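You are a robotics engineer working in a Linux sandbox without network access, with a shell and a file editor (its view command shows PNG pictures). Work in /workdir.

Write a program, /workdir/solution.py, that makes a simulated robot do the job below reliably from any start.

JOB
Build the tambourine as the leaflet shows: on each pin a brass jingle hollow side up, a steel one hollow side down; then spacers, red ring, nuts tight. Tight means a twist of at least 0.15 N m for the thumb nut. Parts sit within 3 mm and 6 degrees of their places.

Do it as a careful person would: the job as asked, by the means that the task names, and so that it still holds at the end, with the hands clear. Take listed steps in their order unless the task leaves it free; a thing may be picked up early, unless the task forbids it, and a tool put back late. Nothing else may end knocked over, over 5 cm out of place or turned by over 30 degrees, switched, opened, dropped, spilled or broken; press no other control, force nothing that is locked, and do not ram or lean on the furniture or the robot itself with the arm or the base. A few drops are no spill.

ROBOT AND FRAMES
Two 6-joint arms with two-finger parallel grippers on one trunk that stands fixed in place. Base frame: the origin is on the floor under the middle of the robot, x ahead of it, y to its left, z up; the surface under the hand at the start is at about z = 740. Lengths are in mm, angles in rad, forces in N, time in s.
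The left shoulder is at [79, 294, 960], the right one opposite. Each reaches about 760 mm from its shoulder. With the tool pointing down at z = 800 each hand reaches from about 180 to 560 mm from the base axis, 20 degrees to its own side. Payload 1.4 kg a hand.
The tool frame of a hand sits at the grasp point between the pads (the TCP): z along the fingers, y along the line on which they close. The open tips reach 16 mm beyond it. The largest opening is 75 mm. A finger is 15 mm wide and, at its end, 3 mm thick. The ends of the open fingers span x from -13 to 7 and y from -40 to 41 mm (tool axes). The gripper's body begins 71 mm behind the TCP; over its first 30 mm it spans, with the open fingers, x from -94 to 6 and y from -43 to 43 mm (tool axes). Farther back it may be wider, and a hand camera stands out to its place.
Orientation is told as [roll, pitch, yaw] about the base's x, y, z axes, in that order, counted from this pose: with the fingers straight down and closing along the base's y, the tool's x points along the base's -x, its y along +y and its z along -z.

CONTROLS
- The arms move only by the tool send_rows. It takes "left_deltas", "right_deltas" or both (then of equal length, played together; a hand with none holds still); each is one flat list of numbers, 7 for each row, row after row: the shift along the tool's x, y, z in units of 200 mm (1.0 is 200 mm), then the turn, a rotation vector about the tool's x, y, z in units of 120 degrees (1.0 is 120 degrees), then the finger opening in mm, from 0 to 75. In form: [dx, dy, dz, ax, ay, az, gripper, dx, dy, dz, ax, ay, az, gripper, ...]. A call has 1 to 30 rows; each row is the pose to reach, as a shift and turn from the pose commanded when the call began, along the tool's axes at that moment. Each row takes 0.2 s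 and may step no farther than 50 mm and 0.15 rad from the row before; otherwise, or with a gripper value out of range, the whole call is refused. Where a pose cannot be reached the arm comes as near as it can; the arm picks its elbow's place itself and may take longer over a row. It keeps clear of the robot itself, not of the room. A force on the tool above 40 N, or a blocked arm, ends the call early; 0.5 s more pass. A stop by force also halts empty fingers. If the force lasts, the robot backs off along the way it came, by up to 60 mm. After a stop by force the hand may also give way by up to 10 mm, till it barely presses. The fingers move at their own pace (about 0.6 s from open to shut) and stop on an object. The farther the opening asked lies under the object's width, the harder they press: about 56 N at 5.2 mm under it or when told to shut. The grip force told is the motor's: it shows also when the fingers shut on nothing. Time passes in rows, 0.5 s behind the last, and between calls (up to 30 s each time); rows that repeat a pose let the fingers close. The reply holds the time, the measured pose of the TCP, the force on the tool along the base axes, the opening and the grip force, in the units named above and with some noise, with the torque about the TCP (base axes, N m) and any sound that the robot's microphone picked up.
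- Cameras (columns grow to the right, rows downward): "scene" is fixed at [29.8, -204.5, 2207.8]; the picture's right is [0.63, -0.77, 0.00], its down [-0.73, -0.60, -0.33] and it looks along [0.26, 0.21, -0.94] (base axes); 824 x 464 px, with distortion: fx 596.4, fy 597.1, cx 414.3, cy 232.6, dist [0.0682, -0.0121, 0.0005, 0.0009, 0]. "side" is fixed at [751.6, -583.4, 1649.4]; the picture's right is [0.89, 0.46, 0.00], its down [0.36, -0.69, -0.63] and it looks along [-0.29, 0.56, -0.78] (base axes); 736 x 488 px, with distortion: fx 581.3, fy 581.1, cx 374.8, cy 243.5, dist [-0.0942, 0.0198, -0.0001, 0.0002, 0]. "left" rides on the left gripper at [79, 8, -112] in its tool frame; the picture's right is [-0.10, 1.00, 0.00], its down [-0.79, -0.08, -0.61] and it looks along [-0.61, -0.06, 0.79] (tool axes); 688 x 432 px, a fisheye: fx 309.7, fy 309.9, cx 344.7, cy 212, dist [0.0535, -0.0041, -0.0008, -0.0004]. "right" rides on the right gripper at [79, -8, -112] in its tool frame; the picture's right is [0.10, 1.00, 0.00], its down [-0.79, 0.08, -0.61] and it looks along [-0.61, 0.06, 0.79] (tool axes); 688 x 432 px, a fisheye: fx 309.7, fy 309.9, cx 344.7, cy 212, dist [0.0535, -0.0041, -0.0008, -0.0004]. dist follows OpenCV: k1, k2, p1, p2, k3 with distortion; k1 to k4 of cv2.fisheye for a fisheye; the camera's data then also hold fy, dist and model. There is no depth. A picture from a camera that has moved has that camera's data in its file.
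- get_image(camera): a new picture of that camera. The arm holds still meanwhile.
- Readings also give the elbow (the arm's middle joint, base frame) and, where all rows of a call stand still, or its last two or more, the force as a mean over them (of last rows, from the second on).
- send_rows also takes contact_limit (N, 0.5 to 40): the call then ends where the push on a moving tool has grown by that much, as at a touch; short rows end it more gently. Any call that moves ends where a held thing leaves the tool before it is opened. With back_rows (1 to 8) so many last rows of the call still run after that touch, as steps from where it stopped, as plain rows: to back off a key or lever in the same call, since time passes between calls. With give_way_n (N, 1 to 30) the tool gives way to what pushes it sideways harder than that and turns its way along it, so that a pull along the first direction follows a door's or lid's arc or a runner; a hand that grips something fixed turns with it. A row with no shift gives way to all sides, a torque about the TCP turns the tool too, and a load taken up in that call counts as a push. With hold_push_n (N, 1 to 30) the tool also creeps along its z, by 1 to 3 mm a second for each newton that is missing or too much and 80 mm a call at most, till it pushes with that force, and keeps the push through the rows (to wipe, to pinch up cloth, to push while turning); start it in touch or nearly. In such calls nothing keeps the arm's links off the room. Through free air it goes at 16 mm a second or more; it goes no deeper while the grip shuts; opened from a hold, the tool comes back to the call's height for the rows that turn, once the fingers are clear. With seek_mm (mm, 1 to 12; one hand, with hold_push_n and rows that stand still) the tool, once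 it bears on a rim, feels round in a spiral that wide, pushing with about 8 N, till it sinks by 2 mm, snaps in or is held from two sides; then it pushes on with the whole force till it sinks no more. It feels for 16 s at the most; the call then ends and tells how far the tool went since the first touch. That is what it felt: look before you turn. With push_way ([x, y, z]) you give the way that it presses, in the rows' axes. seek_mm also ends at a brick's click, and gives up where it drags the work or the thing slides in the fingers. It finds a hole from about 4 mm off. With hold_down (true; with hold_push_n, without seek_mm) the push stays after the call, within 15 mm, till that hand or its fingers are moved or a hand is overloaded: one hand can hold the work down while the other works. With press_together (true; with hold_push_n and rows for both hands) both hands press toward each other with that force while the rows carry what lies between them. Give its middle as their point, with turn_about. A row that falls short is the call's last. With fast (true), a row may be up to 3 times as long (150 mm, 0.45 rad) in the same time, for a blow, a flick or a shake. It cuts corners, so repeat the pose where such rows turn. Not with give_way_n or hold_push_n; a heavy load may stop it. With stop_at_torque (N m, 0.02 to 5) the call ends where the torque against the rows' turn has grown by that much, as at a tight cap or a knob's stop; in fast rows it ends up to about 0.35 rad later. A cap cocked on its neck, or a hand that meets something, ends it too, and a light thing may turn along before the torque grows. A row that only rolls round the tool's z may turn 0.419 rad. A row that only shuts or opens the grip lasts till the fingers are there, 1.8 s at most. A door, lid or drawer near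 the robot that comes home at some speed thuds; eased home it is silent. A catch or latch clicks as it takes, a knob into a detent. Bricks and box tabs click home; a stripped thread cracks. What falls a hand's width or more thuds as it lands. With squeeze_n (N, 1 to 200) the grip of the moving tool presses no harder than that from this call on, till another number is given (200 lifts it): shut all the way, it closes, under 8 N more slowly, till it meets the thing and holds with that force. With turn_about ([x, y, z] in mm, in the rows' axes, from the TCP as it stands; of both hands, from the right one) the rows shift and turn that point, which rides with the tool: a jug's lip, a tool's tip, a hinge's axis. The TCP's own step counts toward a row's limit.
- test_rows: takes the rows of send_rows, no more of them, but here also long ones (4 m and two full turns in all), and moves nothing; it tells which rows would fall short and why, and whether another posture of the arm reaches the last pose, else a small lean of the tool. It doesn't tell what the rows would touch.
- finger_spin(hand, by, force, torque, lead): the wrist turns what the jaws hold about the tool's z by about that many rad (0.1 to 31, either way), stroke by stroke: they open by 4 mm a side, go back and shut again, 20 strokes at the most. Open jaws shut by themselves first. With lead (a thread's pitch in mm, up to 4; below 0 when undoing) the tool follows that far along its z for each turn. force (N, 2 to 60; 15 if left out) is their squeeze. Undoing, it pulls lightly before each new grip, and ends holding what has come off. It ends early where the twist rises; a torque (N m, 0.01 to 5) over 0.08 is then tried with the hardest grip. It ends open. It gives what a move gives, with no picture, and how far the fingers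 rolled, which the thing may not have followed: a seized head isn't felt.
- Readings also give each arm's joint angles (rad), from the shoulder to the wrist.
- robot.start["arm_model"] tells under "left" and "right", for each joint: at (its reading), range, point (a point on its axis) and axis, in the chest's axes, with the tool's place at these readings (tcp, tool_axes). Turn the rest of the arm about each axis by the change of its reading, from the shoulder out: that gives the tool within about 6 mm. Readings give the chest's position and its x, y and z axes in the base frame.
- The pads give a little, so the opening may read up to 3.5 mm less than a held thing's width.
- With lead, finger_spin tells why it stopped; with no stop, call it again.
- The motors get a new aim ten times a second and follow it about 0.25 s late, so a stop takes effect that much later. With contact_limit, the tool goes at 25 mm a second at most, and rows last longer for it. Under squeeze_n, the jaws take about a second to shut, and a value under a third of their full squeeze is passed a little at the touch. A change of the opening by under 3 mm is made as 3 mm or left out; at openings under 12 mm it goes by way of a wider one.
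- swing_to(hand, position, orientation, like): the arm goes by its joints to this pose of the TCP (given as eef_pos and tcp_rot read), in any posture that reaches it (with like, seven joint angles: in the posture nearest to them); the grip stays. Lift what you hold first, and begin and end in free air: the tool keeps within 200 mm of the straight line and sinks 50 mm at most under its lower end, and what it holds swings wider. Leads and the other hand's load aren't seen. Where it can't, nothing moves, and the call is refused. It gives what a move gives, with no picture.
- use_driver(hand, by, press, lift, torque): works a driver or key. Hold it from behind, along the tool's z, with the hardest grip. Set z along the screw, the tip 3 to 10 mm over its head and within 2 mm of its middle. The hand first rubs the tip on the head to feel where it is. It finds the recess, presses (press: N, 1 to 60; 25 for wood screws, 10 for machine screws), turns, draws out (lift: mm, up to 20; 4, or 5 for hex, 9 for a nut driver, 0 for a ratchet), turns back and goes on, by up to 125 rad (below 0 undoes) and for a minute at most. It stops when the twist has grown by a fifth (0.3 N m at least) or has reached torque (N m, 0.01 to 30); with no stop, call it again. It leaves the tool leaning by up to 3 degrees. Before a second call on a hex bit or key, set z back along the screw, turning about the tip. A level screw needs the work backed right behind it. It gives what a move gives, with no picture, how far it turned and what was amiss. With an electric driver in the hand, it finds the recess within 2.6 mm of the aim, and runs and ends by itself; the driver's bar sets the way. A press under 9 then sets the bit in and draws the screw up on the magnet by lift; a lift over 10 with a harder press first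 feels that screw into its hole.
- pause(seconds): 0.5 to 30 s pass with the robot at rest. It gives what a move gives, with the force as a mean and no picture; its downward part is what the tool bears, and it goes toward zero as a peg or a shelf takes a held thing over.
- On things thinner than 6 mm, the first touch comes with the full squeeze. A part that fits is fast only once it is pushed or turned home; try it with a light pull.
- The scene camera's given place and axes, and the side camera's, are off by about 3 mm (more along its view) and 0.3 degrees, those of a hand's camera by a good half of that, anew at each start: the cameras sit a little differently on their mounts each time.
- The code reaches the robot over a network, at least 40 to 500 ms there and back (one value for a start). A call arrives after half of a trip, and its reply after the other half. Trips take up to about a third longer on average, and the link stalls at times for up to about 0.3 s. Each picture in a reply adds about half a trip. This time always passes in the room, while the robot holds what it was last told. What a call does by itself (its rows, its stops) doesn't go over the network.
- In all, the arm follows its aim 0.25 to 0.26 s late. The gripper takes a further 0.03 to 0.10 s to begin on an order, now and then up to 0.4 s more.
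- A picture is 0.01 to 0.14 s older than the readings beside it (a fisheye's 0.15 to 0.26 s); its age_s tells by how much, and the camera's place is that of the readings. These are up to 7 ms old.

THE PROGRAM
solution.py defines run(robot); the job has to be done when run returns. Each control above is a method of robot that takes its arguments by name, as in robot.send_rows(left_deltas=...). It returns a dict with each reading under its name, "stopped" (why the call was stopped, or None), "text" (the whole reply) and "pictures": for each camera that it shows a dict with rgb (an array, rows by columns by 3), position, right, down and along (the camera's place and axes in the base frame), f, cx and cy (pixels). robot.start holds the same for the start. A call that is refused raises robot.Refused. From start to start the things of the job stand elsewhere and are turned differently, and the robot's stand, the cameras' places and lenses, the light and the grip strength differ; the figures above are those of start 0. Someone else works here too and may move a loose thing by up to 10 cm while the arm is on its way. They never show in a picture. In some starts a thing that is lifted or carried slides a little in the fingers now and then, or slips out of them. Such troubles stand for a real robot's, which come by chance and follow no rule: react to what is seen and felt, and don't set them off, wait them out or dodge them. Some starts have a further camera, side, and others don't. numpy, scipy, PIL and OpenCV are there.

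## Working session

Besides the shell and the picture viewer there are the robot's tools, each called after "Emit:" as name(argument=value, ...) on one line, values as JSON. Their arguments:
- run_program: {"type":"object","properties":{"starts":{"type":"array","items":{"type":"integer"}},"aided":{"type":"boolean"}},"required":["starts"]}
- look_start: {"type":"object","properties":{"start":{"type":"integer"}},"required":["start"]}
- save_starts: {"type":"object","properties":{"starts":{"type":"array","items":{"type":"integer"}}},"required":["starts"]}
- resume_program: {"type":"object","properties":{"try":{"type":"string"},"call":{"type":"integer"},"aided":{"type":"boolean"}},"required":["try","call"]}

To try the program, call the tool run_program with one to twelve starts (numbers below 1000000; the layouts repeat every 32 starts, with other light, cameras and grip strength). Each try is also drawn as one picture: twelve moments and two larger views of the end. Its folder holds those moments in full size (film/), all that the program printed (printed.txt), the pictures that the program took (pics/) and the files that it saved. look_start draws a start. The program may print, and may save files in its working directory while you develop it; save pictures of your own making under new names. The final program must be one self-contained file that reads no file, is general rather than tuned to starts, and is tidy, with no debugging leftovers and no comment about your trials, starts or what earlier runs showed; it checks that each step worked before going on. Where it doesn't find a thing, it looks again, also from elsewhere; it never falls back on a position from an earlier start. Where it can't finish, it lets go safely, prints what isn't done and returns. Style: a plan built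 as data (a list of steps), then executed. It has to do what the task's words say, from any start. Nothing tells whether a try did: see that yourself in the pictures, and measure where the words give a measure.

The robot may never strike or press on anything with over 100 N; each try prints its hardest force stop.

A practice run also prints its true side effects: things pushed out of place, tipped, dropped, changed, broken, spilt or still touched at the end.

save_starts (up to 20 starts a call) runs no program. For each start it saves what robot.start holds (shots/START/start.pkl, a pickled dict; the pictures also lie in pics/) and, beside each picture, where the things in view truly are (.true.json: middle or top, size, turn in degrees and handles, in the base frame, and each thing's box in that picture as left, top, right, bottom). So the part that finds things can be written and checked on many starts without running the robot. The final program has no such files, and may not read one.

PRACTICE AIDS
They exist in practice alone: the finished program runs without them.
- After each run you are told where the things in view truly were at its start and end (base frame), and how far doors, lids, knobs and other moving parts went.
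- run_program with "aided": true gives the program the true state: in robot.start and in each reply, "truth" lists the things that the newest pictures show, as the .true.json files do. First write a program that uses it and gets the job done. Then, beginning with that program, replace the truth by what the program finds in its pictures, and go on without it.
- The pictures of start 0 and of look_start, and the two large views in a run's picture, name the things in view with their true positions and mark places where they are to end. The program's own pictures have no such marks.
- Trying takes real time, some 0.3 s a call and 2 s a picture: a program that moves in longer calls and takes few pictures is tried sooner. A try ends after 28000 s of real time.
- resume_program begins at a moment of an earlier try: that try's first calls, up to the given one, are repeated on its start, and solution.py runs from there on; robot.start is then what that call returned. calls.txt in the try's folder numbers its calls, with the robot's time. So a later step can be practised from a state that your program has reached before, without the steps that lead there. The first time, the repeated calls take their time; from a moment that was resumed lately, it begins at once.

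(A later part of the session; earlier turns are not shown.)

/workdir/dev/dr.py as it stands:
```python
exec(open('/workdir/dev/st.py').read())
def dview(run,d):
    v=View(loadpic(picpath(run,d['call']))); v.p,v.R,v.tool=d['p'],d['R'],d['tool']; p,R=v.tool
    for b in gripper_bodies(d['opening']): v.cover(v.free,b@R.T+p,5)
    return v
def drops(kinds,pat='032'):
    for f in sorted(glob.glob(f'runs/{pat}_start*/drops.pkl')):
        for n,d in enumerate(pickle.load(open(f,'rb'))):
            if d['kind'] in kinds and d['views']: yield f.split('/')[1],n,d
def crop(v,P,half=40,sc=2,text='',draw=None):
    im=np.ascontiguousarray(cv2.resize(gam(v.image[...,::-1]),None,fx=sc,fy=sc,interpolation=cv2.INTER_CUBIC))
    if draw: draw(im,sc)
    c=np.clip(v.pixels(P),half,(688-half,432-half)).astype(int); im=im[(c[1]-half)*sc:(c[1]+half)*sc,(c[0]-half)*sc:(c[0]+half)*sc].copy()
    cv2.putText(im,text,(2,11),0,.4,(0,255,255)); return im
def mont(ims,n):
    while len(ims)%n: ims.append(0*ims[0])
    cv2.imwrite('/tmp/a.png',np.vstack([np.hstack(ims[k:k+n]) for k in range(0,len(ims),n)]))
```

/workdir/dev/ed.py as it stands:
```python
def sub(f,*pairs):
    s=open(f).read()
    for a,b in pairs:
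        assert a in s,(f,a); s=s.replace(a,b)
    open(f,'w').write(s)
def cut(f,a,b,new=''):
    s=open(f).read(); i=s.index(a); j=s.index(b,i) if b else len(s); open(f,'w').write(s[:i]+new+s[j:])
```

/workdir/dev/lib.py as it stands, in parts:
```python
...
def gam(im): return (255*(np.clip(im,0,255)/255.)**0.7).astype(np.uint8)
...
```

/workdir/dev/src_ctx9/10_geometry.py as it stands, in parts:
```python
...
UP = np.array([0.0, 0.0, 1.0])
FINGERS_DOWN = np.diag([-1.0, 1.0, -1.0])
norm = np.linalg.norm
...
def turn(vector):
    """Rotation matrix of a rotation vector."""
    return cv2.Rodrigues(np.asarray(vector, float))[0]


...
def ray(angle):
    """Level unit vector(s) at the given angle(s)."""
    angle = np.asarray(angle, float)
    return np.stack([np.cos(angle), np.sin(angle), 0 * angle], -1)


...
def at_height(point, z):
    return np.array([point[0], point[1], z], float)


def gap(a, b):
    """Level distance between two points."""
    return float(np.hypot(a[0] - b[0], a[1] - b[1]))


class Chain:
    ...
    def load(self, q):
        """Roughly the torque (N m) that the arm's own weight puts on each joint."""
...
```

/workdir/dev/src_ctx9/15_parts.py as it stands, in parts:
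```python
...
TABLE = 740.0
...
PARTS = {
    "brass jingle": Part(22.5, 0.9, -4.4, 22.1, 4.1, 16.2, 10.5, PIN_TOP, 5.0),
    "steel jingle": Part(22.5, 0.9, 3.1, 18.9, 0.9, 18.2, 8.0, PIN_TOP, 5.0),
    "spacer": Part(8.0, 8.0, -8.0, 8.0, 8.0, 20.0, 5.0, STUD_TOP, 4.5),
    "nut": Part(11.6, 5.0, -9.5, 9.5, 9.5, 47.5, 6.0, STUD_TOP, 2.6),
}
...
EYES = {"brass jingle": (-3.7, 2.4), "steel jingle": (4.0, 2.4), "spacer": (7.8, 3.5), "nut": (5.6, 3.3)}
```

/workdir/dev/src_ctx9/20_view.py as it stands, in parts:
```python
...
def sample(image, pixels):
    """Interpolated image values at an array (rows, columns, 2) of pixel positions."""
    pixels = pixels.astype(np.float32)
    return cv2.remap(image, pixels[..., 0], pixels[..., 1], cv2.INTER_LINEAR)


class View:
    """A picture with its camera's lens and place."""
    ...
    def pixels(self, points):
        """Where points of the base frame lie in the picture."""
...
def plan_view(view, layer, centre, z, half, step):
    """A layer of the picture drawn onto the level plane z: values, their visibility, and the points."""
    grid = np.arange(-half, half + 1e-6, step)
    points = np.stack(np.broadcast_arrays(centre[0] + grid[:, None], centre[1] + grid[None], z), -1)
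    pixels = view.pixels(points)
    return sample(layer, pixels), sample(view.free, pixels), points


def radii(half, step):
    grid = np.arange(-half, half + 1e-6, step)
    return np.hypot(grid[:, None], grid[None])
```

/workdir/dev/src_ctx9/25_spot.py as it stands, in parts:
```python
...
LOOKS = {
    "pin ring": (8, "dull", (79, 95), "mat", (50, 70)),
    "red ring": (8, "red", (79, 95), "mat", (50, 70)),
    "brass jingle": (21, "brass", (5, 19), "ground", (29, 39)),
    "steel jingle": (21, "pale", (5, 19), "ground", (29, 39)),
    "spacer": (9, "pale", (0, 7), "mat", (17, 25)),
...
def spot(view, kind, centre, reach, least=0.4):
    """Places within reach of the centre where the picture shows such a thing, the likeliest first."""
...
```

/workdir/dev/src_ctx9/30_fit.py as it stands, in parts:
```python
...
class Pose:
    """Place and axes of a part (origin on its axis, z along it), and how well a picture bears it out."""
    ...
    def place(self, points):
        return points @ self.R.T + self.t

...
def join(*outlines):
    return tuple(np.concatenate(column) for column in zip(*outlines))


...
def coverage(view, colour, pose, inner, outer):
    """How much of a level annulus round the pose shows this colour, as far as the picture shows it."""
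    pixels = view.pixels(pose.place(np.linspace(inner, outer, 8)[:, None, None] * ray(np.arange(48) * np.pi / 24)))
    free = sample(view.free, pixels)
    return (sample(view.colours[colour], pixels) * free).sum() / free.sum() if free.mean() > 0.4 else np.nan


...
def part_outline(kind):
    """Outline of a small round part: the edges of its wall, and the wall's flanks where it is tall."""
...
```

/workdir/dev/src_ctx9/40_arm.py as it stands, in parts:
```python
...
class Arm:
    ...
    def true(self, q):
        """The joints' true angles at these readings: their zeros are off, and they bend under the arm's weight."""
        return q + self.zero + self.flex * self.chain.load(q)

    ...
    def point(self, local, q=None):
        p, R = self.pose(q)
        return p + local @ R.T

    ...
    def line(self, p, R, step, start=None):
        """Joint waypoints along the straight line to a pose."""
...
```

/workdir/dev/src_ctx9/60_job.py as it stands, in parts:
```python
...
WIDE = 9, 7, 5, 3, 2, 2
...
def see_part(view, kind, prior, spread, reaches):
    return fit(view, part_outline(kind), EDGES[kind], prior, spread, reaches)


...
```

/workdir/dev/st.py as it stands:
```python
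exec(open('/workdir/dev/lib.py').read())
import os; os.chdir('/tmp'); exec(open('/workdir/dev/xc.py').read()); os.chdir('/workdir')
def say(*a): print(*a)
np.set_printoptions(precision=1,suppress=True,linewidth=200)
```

View /tmp/a.png

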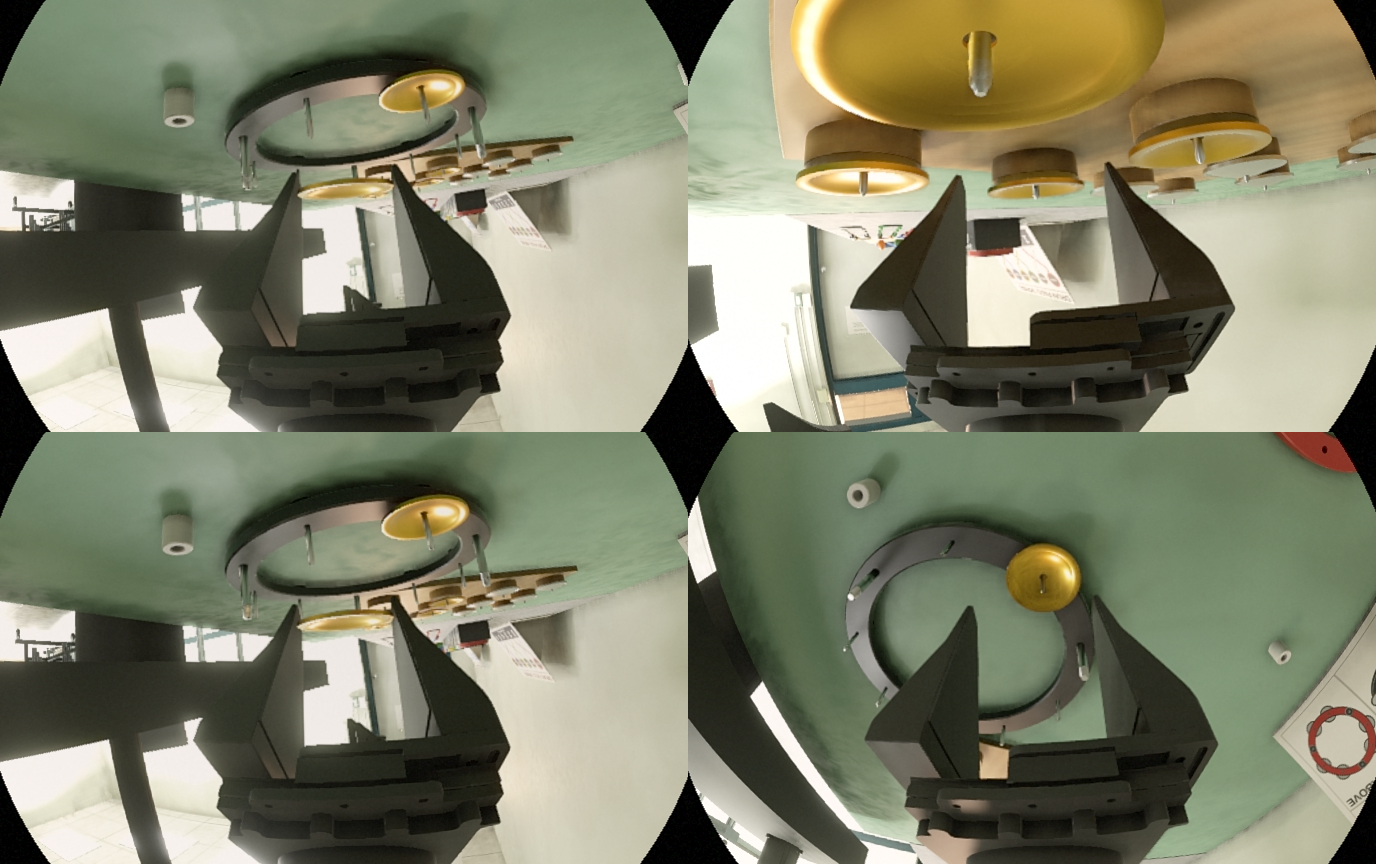

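```bash
cd /workdir && cat > dev/z1.py <<'E'
exec(open('/workdir/dev/st.py').read())
ims=[]
for s in (0,4):
    S=pickle.load(open(f'shots/{s}/start.pkl','rb')); cam='side' if 'side' in S['pictures'] else 'scene'
    v=View(S['pictures'][cam]); T=json.load(open(sorted(glob.glob(f'shots/{s}/**/*{cam}*.true.json',recursive=True))[0])); T=T if isinstance(T,list) else T['things']
    c=np.mean([t['centre'] for t in T if 'jingle' in t['name']],0); im,_,P=plan_view(v,v.image,c,750,200,1.); im=gam(im[...,::-1]).copy()
    for k in range(0,401,20): cv2.line(im,(k,0),(k,6),(255,255,255)); cv2.line(im,(0,k),(6,k),(255,255,255))
    ims.append(im)
cv2.imwrite('/tmp/a.png',np.hstack(ims))
E
python3 dev/z1.py
```

```text
(no output)
```

View /tmp/a.png

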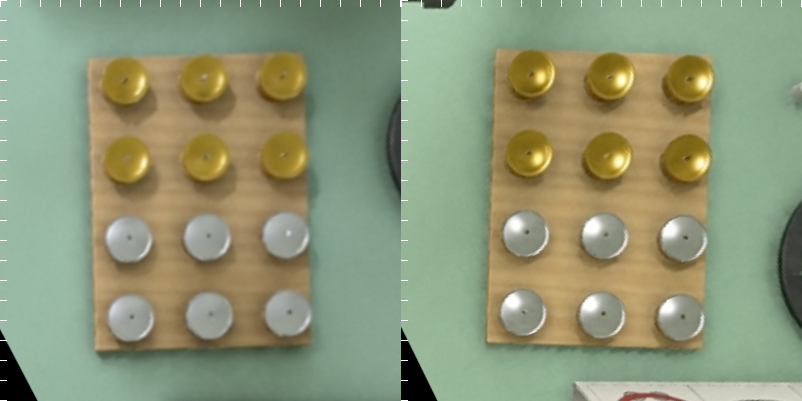

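```bash
cd /workdir && cat > dev/i1.py <<'E'
exec(open('/workdir/dev/dr.py').read())
import time
def tilted(axis):
    """The pose's axes that have z along this axis, by the shortest turn."""
    across=np.cross(UP,axis)
    return turn(across/(norm(across)+1e-9)*np.arccos(np.clip(axis[2],-1,1))) if axis[2]>-.9999 else FINGERS_DOWN
def along_sight(view,point,z): return view.p+(point-view.p)*(z-view.p[2])/(point[2]-view.p[2])
def eye_strength(view,pose,height,radius):
    r=radii(4.,.25); grid=np.arange(-4,4.01,.25)
    best=0
    pts=np.stack(np.broadcast_arrays(grid[:,None],grid[None],height),-1)
    for dx,dy in itertools.product((0,-.7,.7),repeat=2):
        c=np.log(sample(view.image,view.pixels(pose.place(pts+[dx,dy,0])))+20)
        best=max(best,norm(c[r<radius-.3].mean(0)-c[(r>radius+.3)&(r<radius+1.4)].mean(0)))
    return best
def how_it_lies(views,kind,place):
    part=PARTS[kind]; options=[]
    for view in views:
        spots=spot(view,kind,place,40.,.03)
        if not spots: continue
        seen=at_height(min(spots,key=lambda s:gap(s[0],place)/30-s[1])[0],TABLE+LOOKS[kind][0]); C=[]
        for z in (4,15):
            for axis in [UP]+[ray(a)*.36+.93*UP for a in np.arange(6)*np.pi/3]:
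                C.append(see_part(view,kind,Pose(along_sight(view,seen,TABLE+z+(3 if axis[2]<1 else 0)),tilted(axis)),[.15,.15,.15,6,6,6],WIDE))
        C.sort(key=lambda c:-c.share); keep=[]
        for c in C:
            if c.share>.3 and all(c.R[:,2]@k.R[:,2]<np.cos(.15) or norm(c.t-k.t)>6 for k in keep): keep.append(c)
        options+=keep[:2]
    best=None
    for o in options:
        F=[see_part(v,kind,o,[.03,.03,.03,2,2,2],(6,4,3,2,2)) for v in views]
        w=np.array([f.share for f in F])+1e-6; s=w.mean()
        if best is None or s>best[0]: best=s,F,w
    if best is None: return None
    s,F,w=best; w=w**2/(w**2).sum(); axis=w@[f.R[:,2] for f in F]
    pose=Pose(w@[f.t for f in F],tilted(axis/norm(axis)),s)
    h,r=EYES[kind]
    E=[[eye_strength(v,f,k*h,r) for k in (1,-1)] for v,f in zip(views,F)]
    return pose,F,np.array(E),w
if __name__=='__main__':
  ims=[]
  for run,n,d in drops(['brass jingle','steel jingle']):
    V=[dview(run,x) for x in d['views']]; t0=time.time(); r=how_it_lies(V,d['kind'],d['place']+[4,-3,0]); t=d['t']
    if r is None or t is None: print(run[4:],n,d['kind'][:5],None,t and t['tilt']); continue
    pose,F,E,w=r; tilt=np.degrees(np.arccos(pose.R[2,2])); tt=min(t['tilt'],180-t['tilt'])
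    e=w@E
    print(run[9:],n,d['kind'][:5],len(V),int(d['found']),'%.2f'%pose.share,np.round(pose.t-t['centre']).astype(int),'z%d'%(t['centre'][2]-740),'tilt %.0f/%d'%(tilt,t['tilt']),'eye %.2f %.2f'%tuple(e),'BAD' if (e[0]>e[1])!=(t['tilt']<90) or abs(tilt-tt)>6 else '')
E
time python3 dev/i1.py
```

```text
10 0 brass 3 0 0.86 [0 0 1] z11 tilt 1/0 eye 1.06 0.26 
10 1 steel 3 1 0.46 [ 3 -3 -9] z12 tilt 37/24 eye 0.16 0.84 BAD
10 2 brass 3 0 0.80 [2 2 4] z4 tilt 13/12 eye 0.53 0.21 
10 4 brass 3 1 0.98 [4 2 0] z3 tilt 1/180 eye 0.15 0.94 
10 5 steel 3 1 0.78 [ 1 -1  0] z9 tilt 18/16 eye 1.19 0.04 
13 0 brass 3 0 0.88 [ 0 -1  1] z12 tilt 13/14 eye 0.98 0.15 
start13 1 steel None 32
13 2 brass 3 1 0.95 [ 1  0 -2] z3 tilt 3/180 eye 0.29 1.59 
13 3 steel 3 1 0.74 [-1  0 -3] z19 tilt 22/22 eye 1.68 0.79 
13 4 brass 3 1 0.98 [ 1 -2  3] z3 tilt 1/0 eye 0.94 0.18 
14 0 brass 3 1 0.98 [-3 -4  0] z3 tilt 1/180 eye 0.16 1.09 
14 1 steel 3 1 0.99 [-8 -8  0] z26 tilt 17/16 eye 1.36 0.76 
14 2 brass 3 1 1.00 [-4 -5  0] z3 tilt 2/0 eye 1.03 0.24 
14 3 steel 3 1 0.78 [-6 -7  1] z17 tilt 14/15 eye 1.36 0.74 
14 4 brass 3 1 0.77 [-4 -6  2] z14 tilt 19/17 eye 0.51 0.22 
14 5 steel 3 1 1.00 [-7 -8 -2] z11 tilt 1/0 eye 1.15 0.17 
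19 0 brass 3 1 0.76 [ 2 -3 -3] z5 tilt 4/14 eye 0.40 0.66 BAD
start19 1 steel None 23
19 2 brass 3 0 1.00 [ 3 -2  3] z6 tilt 18/16 eye 0.81 0.07 
19 3 steel 3 1 0.46 [ 0 -2  2] z11 tilt 27/23 eye 1.27 0.72 
19 4 brass 3 1 0.99 [ 1 -2  3] z6 tilt 18/17 eye 0.66 0.12 
start19 5 steel None None
2 0 brass 3 0 0.99 [-1 -4  5] z5 tilt 15/16 eye 1.59 1.01 
2 1 steel 3 0 0.96 [-3 -4  2] z19 tilt 18/21 eye 1.95 1.40 
2 2 brass 3 1 0.89 [-1 -3  3] z13 tilt 14/14 eye 1.35 0.17 
2 3 steel 3 1 0.68 [-3 -6  0] z14 tilt 31/30 eye 1.43 0.01 
2 4 steel 3 1 1.00 [-3 -4  2] z21 tilt 29/29 eye 1.80 0.97 
3 0 brass 3 0 0.88 [ 0 -2  1] z15 tilt 1/0 eye 0.61 0.10 
3 1 steel 3 1 1.00 [-2 -3 -1] z3 tilt 0/0 eye 1.16 0.12 
3 2 brass 3 1 0.94 [ 0 -3  0] z13 tilt 15/15 eye 0.71 0.11 
3 3 steel 3 1 0.94 [-2 -4 -1] z11 tilt 1/0 eye 1.45 0.23 
3 5 steel 3 1 0.99 [-2 -3 -3] z26 tilt 16/16 eye 1.52 0.31 
5 0 brass 3 1 0.97 [ 1 -3  1] z13 tilt 15/15 eye 0.80 0.10 
5 1 steel 3 1 1.00 [-1 -4 -3] z26 tilt 15/16 eye 1.87 0.79 
5 2 brass 3 0 0.59 [  4  -5 -15] z16 tilt 23/22 eye 0.69 1.43 BAD
5 3 steel 3 1 1.00 [-2 -4 -2] z25 tilt 18/18 eye 1.97 0.71 
7 0 brass 3 1 0.85 [-3  0  2] z3 tilt 1/0 eye 1.03 0.24 
7 1 brass 3 1 0.97 [-2  0  1] z3 tilt 3/180 eye 0.11 0.81 
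7 2 steel 3 1 0.97 [5 1 4] z26 tilt 15/15 eye 1.84 0.31 
7 3 brass 3 1 0.94 [2 0 5] z13 tilt 15/15 eye 0.62 0.08 
7 4 steel 3 1 0.99 [6 1 5] z17 tilt 19/18 eye 1.77 0.23 
9 0 brass 3 0 0.92 [-3 -3  1] z15 tilt 1/0 eye 0.72 0.10 
9 1 steel 3 0 0.68 [22 -9  3] z19 tilt 2/21 eye 0.70 0.29 BAD
9 2 brass 3 1 0.94 [-3 -3  2] z14 tilt 15/17 eye 0.80 0.15 
9 3 steel 3 1 0.75 [-4 -4  1] z26 tilt 14/15 eye 1.62 0.85 
9 4 brass 3 1 0.93 [-2 -3  2] z12 tilt 13/14 eye 0.45 0.09 
9 5 steel 3 1 0.99 [-2 -1  5] z3 tilt 1/180 eye 0.10 0.27 
real	0m42.011s
user	0m41.835s
sys	0m0.174s
```

```bash
cd /workdir && cat > dev/i2.py <<'E'
__name__='x'; exec(open('/workdir/dev/i1.py').read())
want=[a.split(':') for a in sys.argv[1:]]; ims=[]
for run,n,d in drops(list(PARTS)):
    if [run[9:],str(n)] not in want: continue
    V=[dview(run,x) for x in d['views']]; r=how_it_lies(V,d['kind'],d['place']+[4,-3,0])
    for k,v in enumerate(V):
        def draw(im,sc):
            if r: f=r[1][k]; dot(im,v,f.place(part_outline(d['kind'])((v.p-f.t)@f.R)[0][::3]),sc,r=1)
        ims.append(crop(v,np.array(d['t']['centre']) if d['t'] else d['place'],55,2,f"{run[9:]}:{n}",draw))
mont(ims,6)
E
python3 dev/i2.py 10:1 13:1 19:0 19:1 5:2 9:1 19:3 9:5
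```

```text
(no output)
```

View /tmp/a.png

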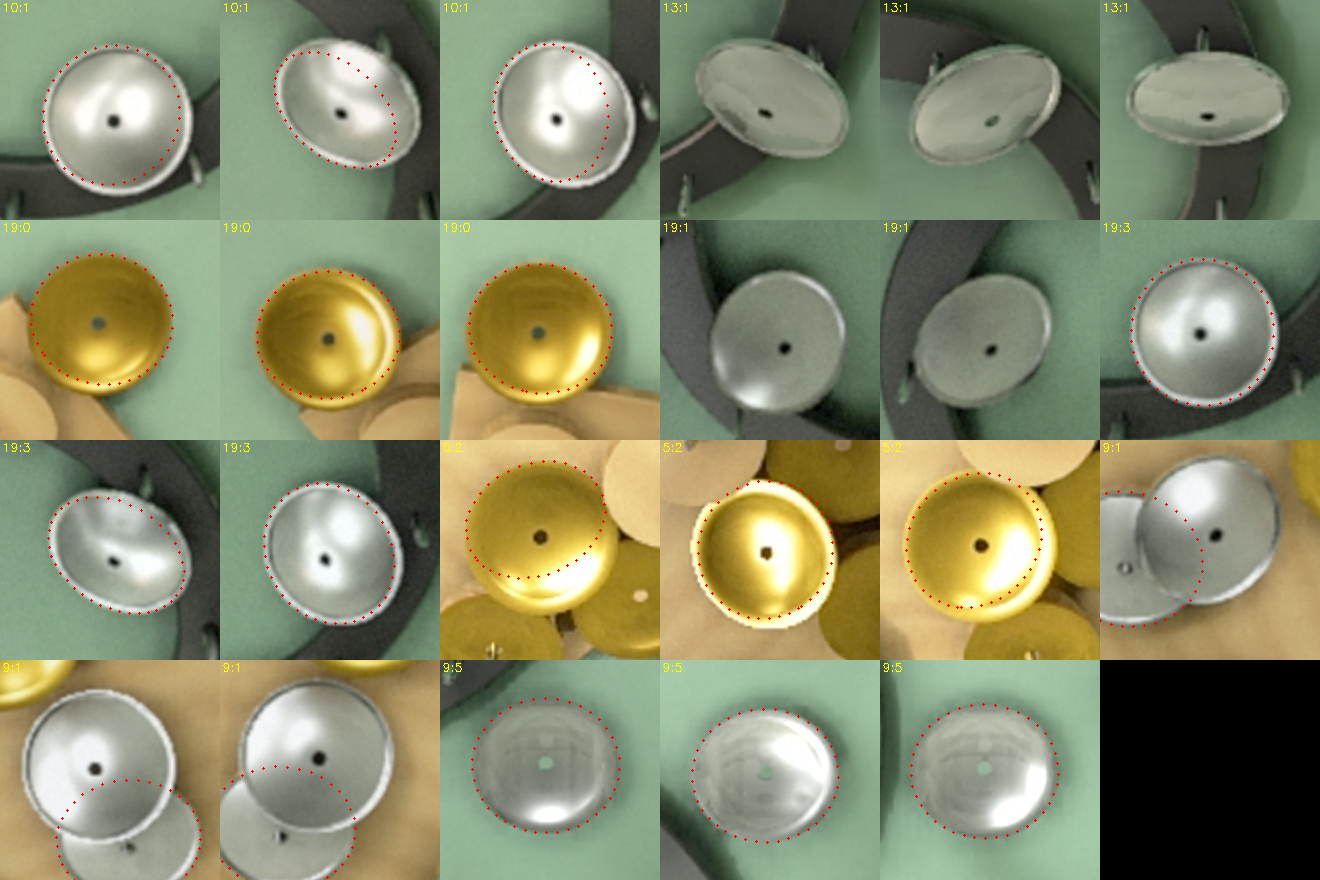

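```bash
cd /workdir && cat > dev/i1.py <<'E'
exec(open('/workdir/dev/dr.py').read())
import time
def tilted(axis):
    """Axes with z along this axis, by the shortest turn."""
    across=np.cross(UP,axis)
    return turn(across/(norm(across)+1e-9)*np.arccos(np.clip(axis[2],-1,1))) if axis[2]>-.9999 else FINGERS_DOWN
def holeness(view, radius):
    """How much each pixel looks like the middle of a hole with this radius (pixels)."""
    colour = np.log(cv2.GaussianBlur(view.image, (0, 0), 0.3 * radius) + 20)
    contrast = np.inf
    for step in np.round(1.7 * radius * ray(np.arange(8) * np.pi / 4)[:, :2]).astype(int):
        change = np.roll(colour, step, (0, 1)) - colour
        contrast = np.minimum(contrast, norm(change, axis=2) * np.where(change[..., 0] > 0, 1, 0.3))
    return (np.sqrt(np.minimum(contrast, 0.6)) * view.free).astype(np.float32)
def edginess(view):
    colour = np.log(cv2.GaussianBlur(view.image, (0, 0), 0.8) + 30)
    return [cv2.Sobel(colour, -1, *order) / 8 for order in ((1, 0), (0, 1))]
def rim_support(view, slopes, centres, axes, radius):
    """How well the picture shows edges along circles with these middles and axes."""
    first = np.cross(axes, [0.01, 1, 0]); first /= norm(first, axis=1)[:, None]
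    angles = np.arange(48)[:, None] * np.pi / 24
    pixels = view.pixels(centres[:, None] + radius * (np.cos(angles) * first[:, None] + np.sin(angles) * np.cross(axes, first)[:, None]))
    along = np.roll(pixels, 1, 1) - np.roll(pixels, -1, 1); along /= norm(along, axis=2)[..., None]
    right, down = (sample(slope, pixels) for slope in slopes)
    across = norm(right * along[..., 1:] - down * along[..., :1], axis=2) - norm(right * along[..., :1] + down * along[..., 1:], axis=2)
    free = sample(view.free, pixels)
    return (np.tanh(np.maximum(across, 0) / 0.05) * free).sum(1) / np.maximum(free.sum(1), 30)
def how_it_lies(views,kind,place,reach=60):
    part=PARTS[kind]; height,radius=EYES[kind]
    maps=[holeness(v, radius*v.focal[0]/norm(place+12*UP-v.p)) for v in views]
    slopes=[edginess(v) for v in views]
    grid=np.arange(-reach,reach+1,1.5)
    points=place+np.stack(np.meshgrid(grid,grid,np.arange(-2,36,2.)),-1).reshape(len(grid),-1,3)
    score=sum(sample(cv2.GaussianBlur(cv2.dilate(m,np.ones((5,5))),(0,0),1.5),v.pixels(points)) for v,m in zip(views,maps))
    leans=np.stack(np.meshgrid(*[np.arange(-.75,.76,.05)]*2),-1).reshape(-1,2); leans=leans[norm(leans,axis=1)<.76]
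    axes=np.c_[leans,np.sqrt(1-(leans**2).sum(1))]; axes=np.vstack([axes,-axes])
    out=[]
    for _ in range(8):
        k=np.unravel_index(score.argmax(),score.shape); hole=points[k]; hs=score[k]/len(views); score[norm(points-hole,axis=2)<8]=0
        near=hole+np.stack(np.meshgrid(*[np.arange(-2.4,2.5,.3)]*2,[0]),-1).reshape(1,-1,3)
        holes=[]
        for v,m in zip(views,maps):
            w=sample(m,v.pixels(near))[0]; w=np.clip(w-.85*w.max(),0,None)+1e-9; holes.append(w@near[0]/w.sum())
        S=np.mean([rim_support(v,s,h-height*axes,axes,part.radius-.2) for v,s,h in zip(views,slopes,holes)],0)
        b=S.argmax(); pose=Pose(np.mean(holes,0)-height*axes[b],tilted(axes[b]),S[b])
        brass=np.nanmean([coverage(v,'brass',pose,6,18) for v in views])
        other=S[axes@axes[b]<0].max()
        out.append((S[b]*((brass>.25)==(kind=='brass jingle')),hs,other,brass,pose))
    return sorted(out,key=lambda o:-o[0])
if __name__=='__main__':
  for run,n,d in drops(['brass jingle','steel jingle']):
    t=d['t']
    if t is None: continue
    V=[dview(run,x) for x in d['views']]; r=how_it_lies(V,d['kind'],d['place']+[4,-3,0])
    k=min(range(len(r)),key=lambda k:gap(r[k][4].t,t['centre'])+50*(r[k][0]<.3)); s,hs,other,brass,pose=r[k]; tilt=np.degrees(np.arccos(pose.R[2,2]))
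    print(run[9:],n,d['kind'][:5],k,'%.2f h%.2f o%.2f b%.1f'%(s,hs,other,brass),np.round(pose.t-t['centre']).astype(int),'%.0f/%d'%(tilt,t['tilt']),' '.join('%.2f@%d'%(o[0],gap(o[4].t,pose.t)) for o in r[:3] if o is not r[k] and o[0]>.3),'BAD' if abs(tilt-t['tilt'])>6 else '')
E
time python3 dev/i1.py 2>&1 | grep -v Warn
```

```text
10 0 brass 0 0.89 h0.61 o0.78 b1.0 [ 1  0 -1] 3/0 0.78@2 0.51@20 
10 1 steel 0 0.98 h0.70 o0.70 b0.0 [1 3 4] 21/24 0.88@3 0.83@6 
10 2 brass 1 0.98 h0.64 o0.90 b0.9 [1 1 8] 8/12 0.98@2 0.51@15 
10 4 brass 0 1.00 h0.65 o0.69 b0.9 [2 3 7] 180/180 0.99@2 0.99@5 
10 5 steel 1 0.61 h0.52 o0.41 b0.0 [-2 -1 -1] 15/16 0.71@5 0.53@66 
13 0 brass 0 0.92 h0.77 o0.63 b1.0 [0 0 0] 13/14 0.91@2 0.82@2 
13 1 steel 0 0.83 h0.76 o0.46 b0.0 [-1 -1 -2] 27/32 0.76@3 0.49@84 
13 2 brass 0 1.00 h0.76 o0.76 b1.0 [ 1  0 -3] 177/180 0.99@3 
13 3 steel 1 0.87 h0.77 o0.64 b0.0 [-1  0 -3] 20/22 0.88@3 0.75@3 
13 4 brass 0 1.00 h0.65 o0.95 b1.0 [ 1 -1  3] 3/0  
14 0 brass 2 0.99 h0.68 o0.68 b0.9 [-5 -3  7] 177/180 0.99@5 0.99@3 
14 1 steel 1 0.91 h0.76 o0.79 b0.0 [-5 -7 -6] 28/16 0.92@3 0.87@0 BAD
14 2 brass 5 0.37 h0.54 o0.23 b0.4 [ 5  4 11] 132/0 1.00@12 0.46@12 0.46@9 BAD
14 3 steel 0 0.91 h0.64 o0.89 b0.0 [-3 -5 -7] 166/15 0.88@38 0.87@0 BAD
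14 4 brass 2 0.86 h0.59 o0.72 b0.8 [ -1  -3 -10] 13/17 0.93@2 0.89@4 
14 5 steel 2 0.90 h0.70 o0.76 b0.0 [ -2  -7 -15] 8/0 0.93@2 0.92@5 BAD
19 0 brass 1 0.95 h0.63 o0.94 b0.9 [ 1 -4  2] 159/14 0.99@1 0.34@27 BAD
19 1 steel 1 0.94 h0.73 o0.65 b0.0 [ 0 -1  7] 27/23 0.99@3 0.81@7 
19 2 brass 1 1.00 h0.77 o0.74 b1.0 [ 3 -1  0] 16/16 1.00@2 
19 3 steel 0 0.98 h0.60 o0.68 b0.0 [0 0 5] 21/23 0.88@3 0.82@6 
19 4 brass 1 1.00 h0.77 o0.78 b1.0 [ 2 -1  0] 16/17 1.00@2 
2 0 brass 1 0.99 h0.77 o0.84 b0.9 [ 0 -3  1] 14/16 1.00@2 0.55@19 
2 1 steel 1 0.91 h0.77 o0.80 b0.0 [ 0 -3 -4] 31/21 0.95@3 0.89@2 BAD
2 2 brass 2 0.78 h0.69 o0.62 b1.0 [ 2 -1 -9] 6/14 0.93@5 0.91@2 BAD
2 3 steel 1 0.74 h0.71 o0.40 b0.0 [ 2 -5 -6] 27/30 0.78@6 0.69@5 
2 4 steel 1 0.89 h0.65 o0.82 b0.0 [ 1 -2 -8] 30/29 0.94@3 0.44@55 
3 0 brass 1 0.97 h0.69 o0.80 b1.0 [ 2  0 -7] 4/0 0.98@2 0.94@5 
3 1 steel 1 0.79 h0.65 o0.51 b0.0 [ 1  0 -9] 4/0 0.83@4 0.32@22 
3 2 brass 0 0.98 h0.76 o0.68 b1.0 [ 0 -3  1] 14/15 0.92@2 0.90@2 
3 3 steel 0 0.95 h0.77 o0.64 b0.0 [-1 -3 -5] 3/0 0.92@3 0.86@3 
3 5 steel 4 0.84 h0.53 o0.80 b0.0 [ 1 -1 -8] 155/16 0.95@1 0.94@60 0.94@4 BAD
5 0 brass 0 0.99 h0.74 o0.67 b1.0 [ 2 -3 -1] 10/15 0.97@2 0.86@2 
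5 1 steel 0 0.94 h0.77 o0.73 b0.0 [ 1 -4 -6] 21/16 0.89@0 0.87@3 
5 2 brass 0 0.95 h0.77 o0.87 b0.8 [ 2 -4 -4] 17/22 0.94@1 0.38@22 
5 3 steel 1 0.95 h0.77 o0.72 b0.0 [ 1 -4 -7] 24/18 0.96@4 0.92@0 BAD
7 0 brass 0 1.00 h0.68 o0.93 b0.9 [-3 -1 -1] 6/0 1.00@2 0.43@14 
7 1 brass 1 0.99 h0.77 o0.73 b1.0 [-1  1 -3] 170/180 1.00@2 0.36@19 BAD
7 2 steel 0 0.94 h0.77 o0.63 b0.0 [7 1 0] 20/15 0.86@4 0.35@23 
7 3 brass 0 0.99 h0.64 o0.72 b1.0 [0 0 9] 10/15 0.98@2 0.87@5 
7 4 steel 2 0.84 h0.60 o0.52 b0.0 [5 1 7] 18/18 0.91@3 0.85@54 
9 0 brass 2 0.92 h0.69 o0.80 b1.0 [ 0  0 -9] 4/0 0.99@2 0.97@5 
9 1 steel 0 0.86 h0.66 o0.81 b0.0 [  1  -4 -13] 24/21 0.85@5 0.84@2 
9 2 brass 1 0.90 h0.69 o0.63 b1.0 [ 0 -2 -6] 9/17 0.97@2 0.90@5 BAD
9 3 steel 4 0.74 h0.77 o0.68 b0.0 [ 0 -3 -7] 30/15 0.91@35 0.86@33 0.84@32 BAD
9 4 brass 1 0.87 h0.60 o0.65 b1.0 [ 0 -1 -8] 3/14 0.96@2 BAD
9 5 steel 1 0.40 h0.52 o0.28 b0.0 [12 11 -2] 48/180 0.42@3 0.39@59 BAD
real	0m30.630s
user	0m30.679s
sys	0m0.163s
```

```bash
cd /workdir && python3 - <<'E'
exec(open('dev/ed.py').read())
cut('dev/i1.py',"    out=[]\n    for _ in range(8):","if __name__",'''    out=[]; sight=np.mean([(place-v.p)/norm(place-v.p) for v in views],0)
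    for _ in range(4):
        k=np.unravel_index(score.argmax(),score.shape); hole=points[k]; hs=score[k]/len(views); score[norm(np.cross(points-hole,sight),axis=2)<10]=0
        near=hole+np.stack(np.meshgrid(*[np.arange(-2.4,2.5,.3)]*2,[0]),-1).reshape(1,-1,3)
        holes=[]
        for v,m in zip(views,maps):
            w=sample(m,v.pixels(near))[0]; w=np.clip(w-.85*w.max(),0,None)+1e-9; holes.append(w@near[0]/w.sum())
        best=None
        for z in np.arange(max(TABLE-2,hole[2]-10),hole[2]+11,2.):
            H=[along_sight(v,h,z) for v,h in zip(views,holes)]
            S=np.mean([rim_support(v,s,h-height*axes,axes,part.radius-.2) for v,s,h in zip(views,slopes,H)],0)
            b=S.argmax()
            if best is None or S[b]>best[0].share: best=Pose(np.mean(H,0)-height*axes[b],tilted(axes[b]),S[b]),S[axes@axes[b]<0].max()
        pose,other=best
        brass=np.nanmean([coverage(v,'brass',pose,6,18) for v in views])
        out.append((pose.share*((brass>.25)==(kind=='brass jingle')),hs,other,brass,pose))
    return sorted(out,key=lambda o:-o[0])
''')
sub('dev/i1.py',("/ 0.05)","/ SC)"),("import time","import time; SC=float(os.environ.get('SC',.1))\ndef along_sight(view,point,z): return view.p+(point-view.p)*(z-view.p[2])/(point[2]-view.p[2])"),("gap(r[k][4].t,t['centre'])+50*(r[k][0]<.3)","(gap(r[k][4].t,t['centre'])>16)-r[k][0]"),("o[0]>.3)","o[0]>.6*s)"))
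E
(SC=.06 python3 dev/i1.py > /tmp/o1 2>/dev/null &  SC=.25 python3 dev/i1.py > /tmp/o3 2>/dev/null & SC=.12 python3 dev/i1.py >/tmp/o2 2>/dev/null; wait); grep -c BAD /tmp/o[123]; cat /tmp/o2
```

```text
/tmp/o1:6
/tmp/o2:6
/tmp/o3:6
10 0 brass 0 0.76 h0.61 o0.59 b1.0 [ 0 -1  3] 0/0  
10 1 steel 0 0.94 h0.77 o0.60 b0.0 [1 3 6] 23/24  
10 2 brass 0 0.89 h0.76 o0.72 b0.9 [2 2 4] 9/12  
10 4 brass 0 0.95 h0.77 o0.62 b0.9 [3 2 3] 180/180  
10 5 steel 1 0.47 h0.66 o0.25 b0.0 [ 1 -1 -1] 16/16 0.60@70 
13 0 brass 0 0.75 h0.77 o0.43 b1.0 [-1 -1  4] 13/14  
13 1 steel 0 0.77 h0.76 o0.37 b0.0 [-4  0  5] 30/32  
13 2 brass 0 0.96 h0.76 o0.62 b1.0 [0 0 1] 176/180  
13 3 steel 0 0.76 h0.77 o0.54 b0.0 [  2   2 -11] 27/22 0.54@27 
13 4 brass 0 0.93 h0.65 o0.81 b1.0 [ 1 -1  5] 3/0  
14 0 brass 0 0.93 h0.77 o0.59 b0.9 [-4 -3  5] 180/180  
14 1 steel 0 0.78 h0.76 o0.54 b0.0 [-9 -8  2] 15/16  
14 2 brass 0 0.94 h0.63 o0.70 b1.0 [-5 -5  1] 0/0  
14 3 steel 0 0.75 h0.77 o0.64 b0.0 [  0  -4 -17] 16/15 0.67@35 
14 4 brass 0 0.75 h0.69 o0.61 b0.8 [-3 -4 -2] 9/17  BAD
14 5 steel 0 0.77 h0.77 o0.54 b0.0 [ -4  -7 -11] 6/0  BAD
19 0 brass 0 0.93 h0.77 o0.81 b0.9 [ 2 -3  1] 9/14  
19 1 steel 0 0.90 h0.77 o0.55 b0.0 [ 1 -4  1] 24/23  
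19 2 brass 0 0.95 h0.77 o0.54 b1.0 [ 2 -3  6] 17/16  
19 3 steel 0 0.94 h0.77 o0.57 b0.0 [-1  0  7] 21/23  
19 4 brass 0 0.95 h0.77 o0.66 b1.0 [ 1 -2  6] 17/17  
2 0 brass 0 0.93 h0.77 o0.75 b0.9 [-1 -4  7] 14/16  
2 1 steel 0 0.82 h0.77 o0.69 b0.0 [  3  -2 -15] 20/21 0.60@22 
2 2 brass 0 0.76 h0.77 o0.42 b1.0 [-2 -4  7] 14/14  
2 3 steel 0 0.60 h0.71 o0.31 b0.0 [-1 -6 -2] 27/30 0.58@35 
2 4 steel 0 0.91 h0.77 o0.64 b0.0 [-3 -5  3] 25/29  
3 0 brass 0 0.92 h0.76 o0.66 b1.0 [ 0 -2  1] 3/0  
3 1 steel 0 0.64 h0.77 o0.31 b0.0 [-5 -5  5] 4/0  
3 2 brass 0 0.81 h0.76 o0.47 b1.0 [-1 -3  3] 14/15  
3 3 steel 0 0.78 h0.77 o0.49 b0.0 [ 1 -3 -9] 3/0  
3 5 steel 1 0.81 h0.77 o0.55 b0.0 [  6   0 -18] 16/16 0.82@65 
5 0 brass 0 0.93 h0.74 o0.52 b1.0 [ 0 -4  3] 14/15  
5 1 steel 0 0.84 h0.77 o0.59 b0.0 [ 1 -3 -8] 22/16  BAD
5 2 brass 0 0.87 h0.77 o0.75 b0.7 [-1 -4  2] 15/22  BAD
5 3 steel 0 0.87 h0.77 o0.56 b0.0 [-1 -4 -3] 17/18  
7 0 brass 0 0.96 h0.68 o0.80 b0.9 [-4  1  5] 0/0  
7 1 brass 0 0.95 h0.77 o0.60 b0.9 [-3  0  3] 177/180  
7 2 steel 0 0.79 h0.77 o0.46 b0.0 [6 1 2] 18/15  
7 3 brass 0 0.90 h0.73 o0.55 b1.0 [2 0 5] 10/15  
7 4 steel 1 0.64 h0.76 o0.40 b0.0 [8 2 1] 21/18 0.66@54 
9 0 brass 0 0.92 h0.77 o0.68 b1.0 [-3 -3  1] 3/0  
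9 1 steel 0 0.76 h0.77 o0.62 b0.0 [  2  -4 -15] 24/21 0.63@24 
9 2 brass 0 0.80 h0.73 o0.43 b1.0 [-3 -3  2] 12/17  
9 3 steel 1 0.65 h0.77 o0.54 b0.0 [-1 -3 -6] 27/15 0.81@34 BAD
9 4 brass 0 0.82 h0.69 o0.47 b1.0 [-3 -3  4] 10/14  
9 5 steel 0 0.30 h0.54 o0.29 b0.0 [-11  56  15] 155/180 0.27@52 0.26@8 BAD
```

```bash
cd /workdir && python3 - <<'E'
exec(open('dev/ed.py').read())
sub('dev/i1.py',("S=np.mean([rim_support(v,s,h-height*axes,axes,part.radius-.2) for v,s,h in zip(views,slopes,H)],0)","S=np.mean([rim_support(v,s,h-height*axes,axes,part.radius)+K*rim_support(v,s,h-height*axes,axes,RI) for v,s,h in zip(views,slopes,H)],0)/(1+K)"),
("import time;","import time; K=float(os.environ.get('K',.5)); RI=float(os.environ.get('RI',20.5));"),
("norm(change, axis=2) * np.where(change[..., 0] > 0, 1, 0.3))","np.maximum(change[..., 0], 2 * np.ptp(change, axis=2)))"),
("'BAD' if abs(tilt-t['tilt'])>6 else ''","'BAD' if abs(tilt-t['tilt'])>6 else '','DEEP' if abs(pose.t[2]-t['centre'][2]-(1.5 if 'br' in d['kind'] else -1.5))>6 else ''"))
E
nproc; (K=.5 RI=20.5 python3 dev/i1.py > /tmp/o1 2>/dev/null &  K=.4 RI=20 python3 dev/i1.py > /tmp/o3 2>/dev/null & K=.7 RI=21 python3 dev/i1.py >/tmp/o2 2>/dev/null; wait); grep -c BAD /tmp/o[123]; grep -c DEEP /tmp/o[123]; grep -E "BAD|DEEP|9 5" /tmp/o[13] | cut -c6-
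```

```text
2
/tmp/o1:3
/tmp/o2:4
/tmp/o3:5
/tmp/o1:10
/tmp/o2:13
/tmp/o3:8
o1:10 5 steel 0 0.00 h0.74 o0.29 b0.8 [-21 -27  12] 38/16  BAD DEEP
o1:13 1 steel 0 0.70 h0.74 o0.34 b0.0 [-4  0  5] 30/32   DEEP
o1:13 4 brass 0 0.87 h0.77 o0.73 b1.0 [-1  0  9] 3/0   DEEP
o1:14 0 brass 0 0.29 h0.77 o0.26 b0.3 [-16 -21  13] 17/180  BAD DEEP
o1:19 2 brass 0 0.90 h0.77 o0.54 b1.0 [ 1 -4 10] 17/16   DEEP
o1:19 3 steel 0 0.88 h0.76 o0.58 b0.0 [-1  0  5] 21/23   DEEP
o1:19 4 brass 0 0.89 h0.77 o0.63 b1.0 [ 0 -3  8] 14/17   DEEP
o1:2 0 brass 0 0.88 h0.77 o0.71 b0.9 [-2 -5 11] 12/16   DEEP
o1:7 3 brass 0 0.80 h0.77 o0.55 b1.0 [-1 -1 11] 12/15   DEEP
o1:9 2 brass 0 0.69 h0.77 o0.43 b1.0 [-4 -4  8] 15/17 0.64@45  DEEP
o1:9 5 steel 0 0.62 h0.57 o0.53 b0.0 [-1 -2  1] 172/180  BAD 
o3:10 1 steel 0 0.89 h0.76 o0.58 b0.0 [1 3 6] 23/24   DEEP
o3:10 5 steel 0 0.00 h0.74 o0.29 b0.8 [-21 -27  12] 38/16  BAD DEEP
o3:13 0 brass 0 0.62 h0.76 o0.42 b1.0 [ 0 -1  0] 6/14 0.52@44 BAD 
o3:13 1 steel 0 0.71 h0.74 o0.35 b0.0 [-4  0  5] 30/32   DEEP
o3:14 0 brass 0 0.29 h0.77 o0.25 b0.3 [-16 -21  13] 17/180  BAD DEEP
o3:14 4 brass 0 0.66 h0.76 o0.55 b0.8 [-3 -4 -4] 10/17 0.42@17 BAD 
o3:19 2 brass 0 0.83 h0.77 o0.53 b1.0 [ 1 -4 10] 17/16   DEEP
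o3:19 3 steel 0 0.89 h0.76 o0.57 b0.0 [-1  0  5] 21/23   DEEP
o3:19 4 brass 0 0.84 h0.77 o0.60 b1.0 [ 0 -3  8] 14/17   DEEP
o3:2 0 brass 0 0.85 h0.77 o0.69 b0.9 [-2 -5  9] 16/16   DEEP
o3:9 5 steel 0 0.61 h0.57 o0.52 b0.0 [-1 -2  1] 172/180  BAD 
```

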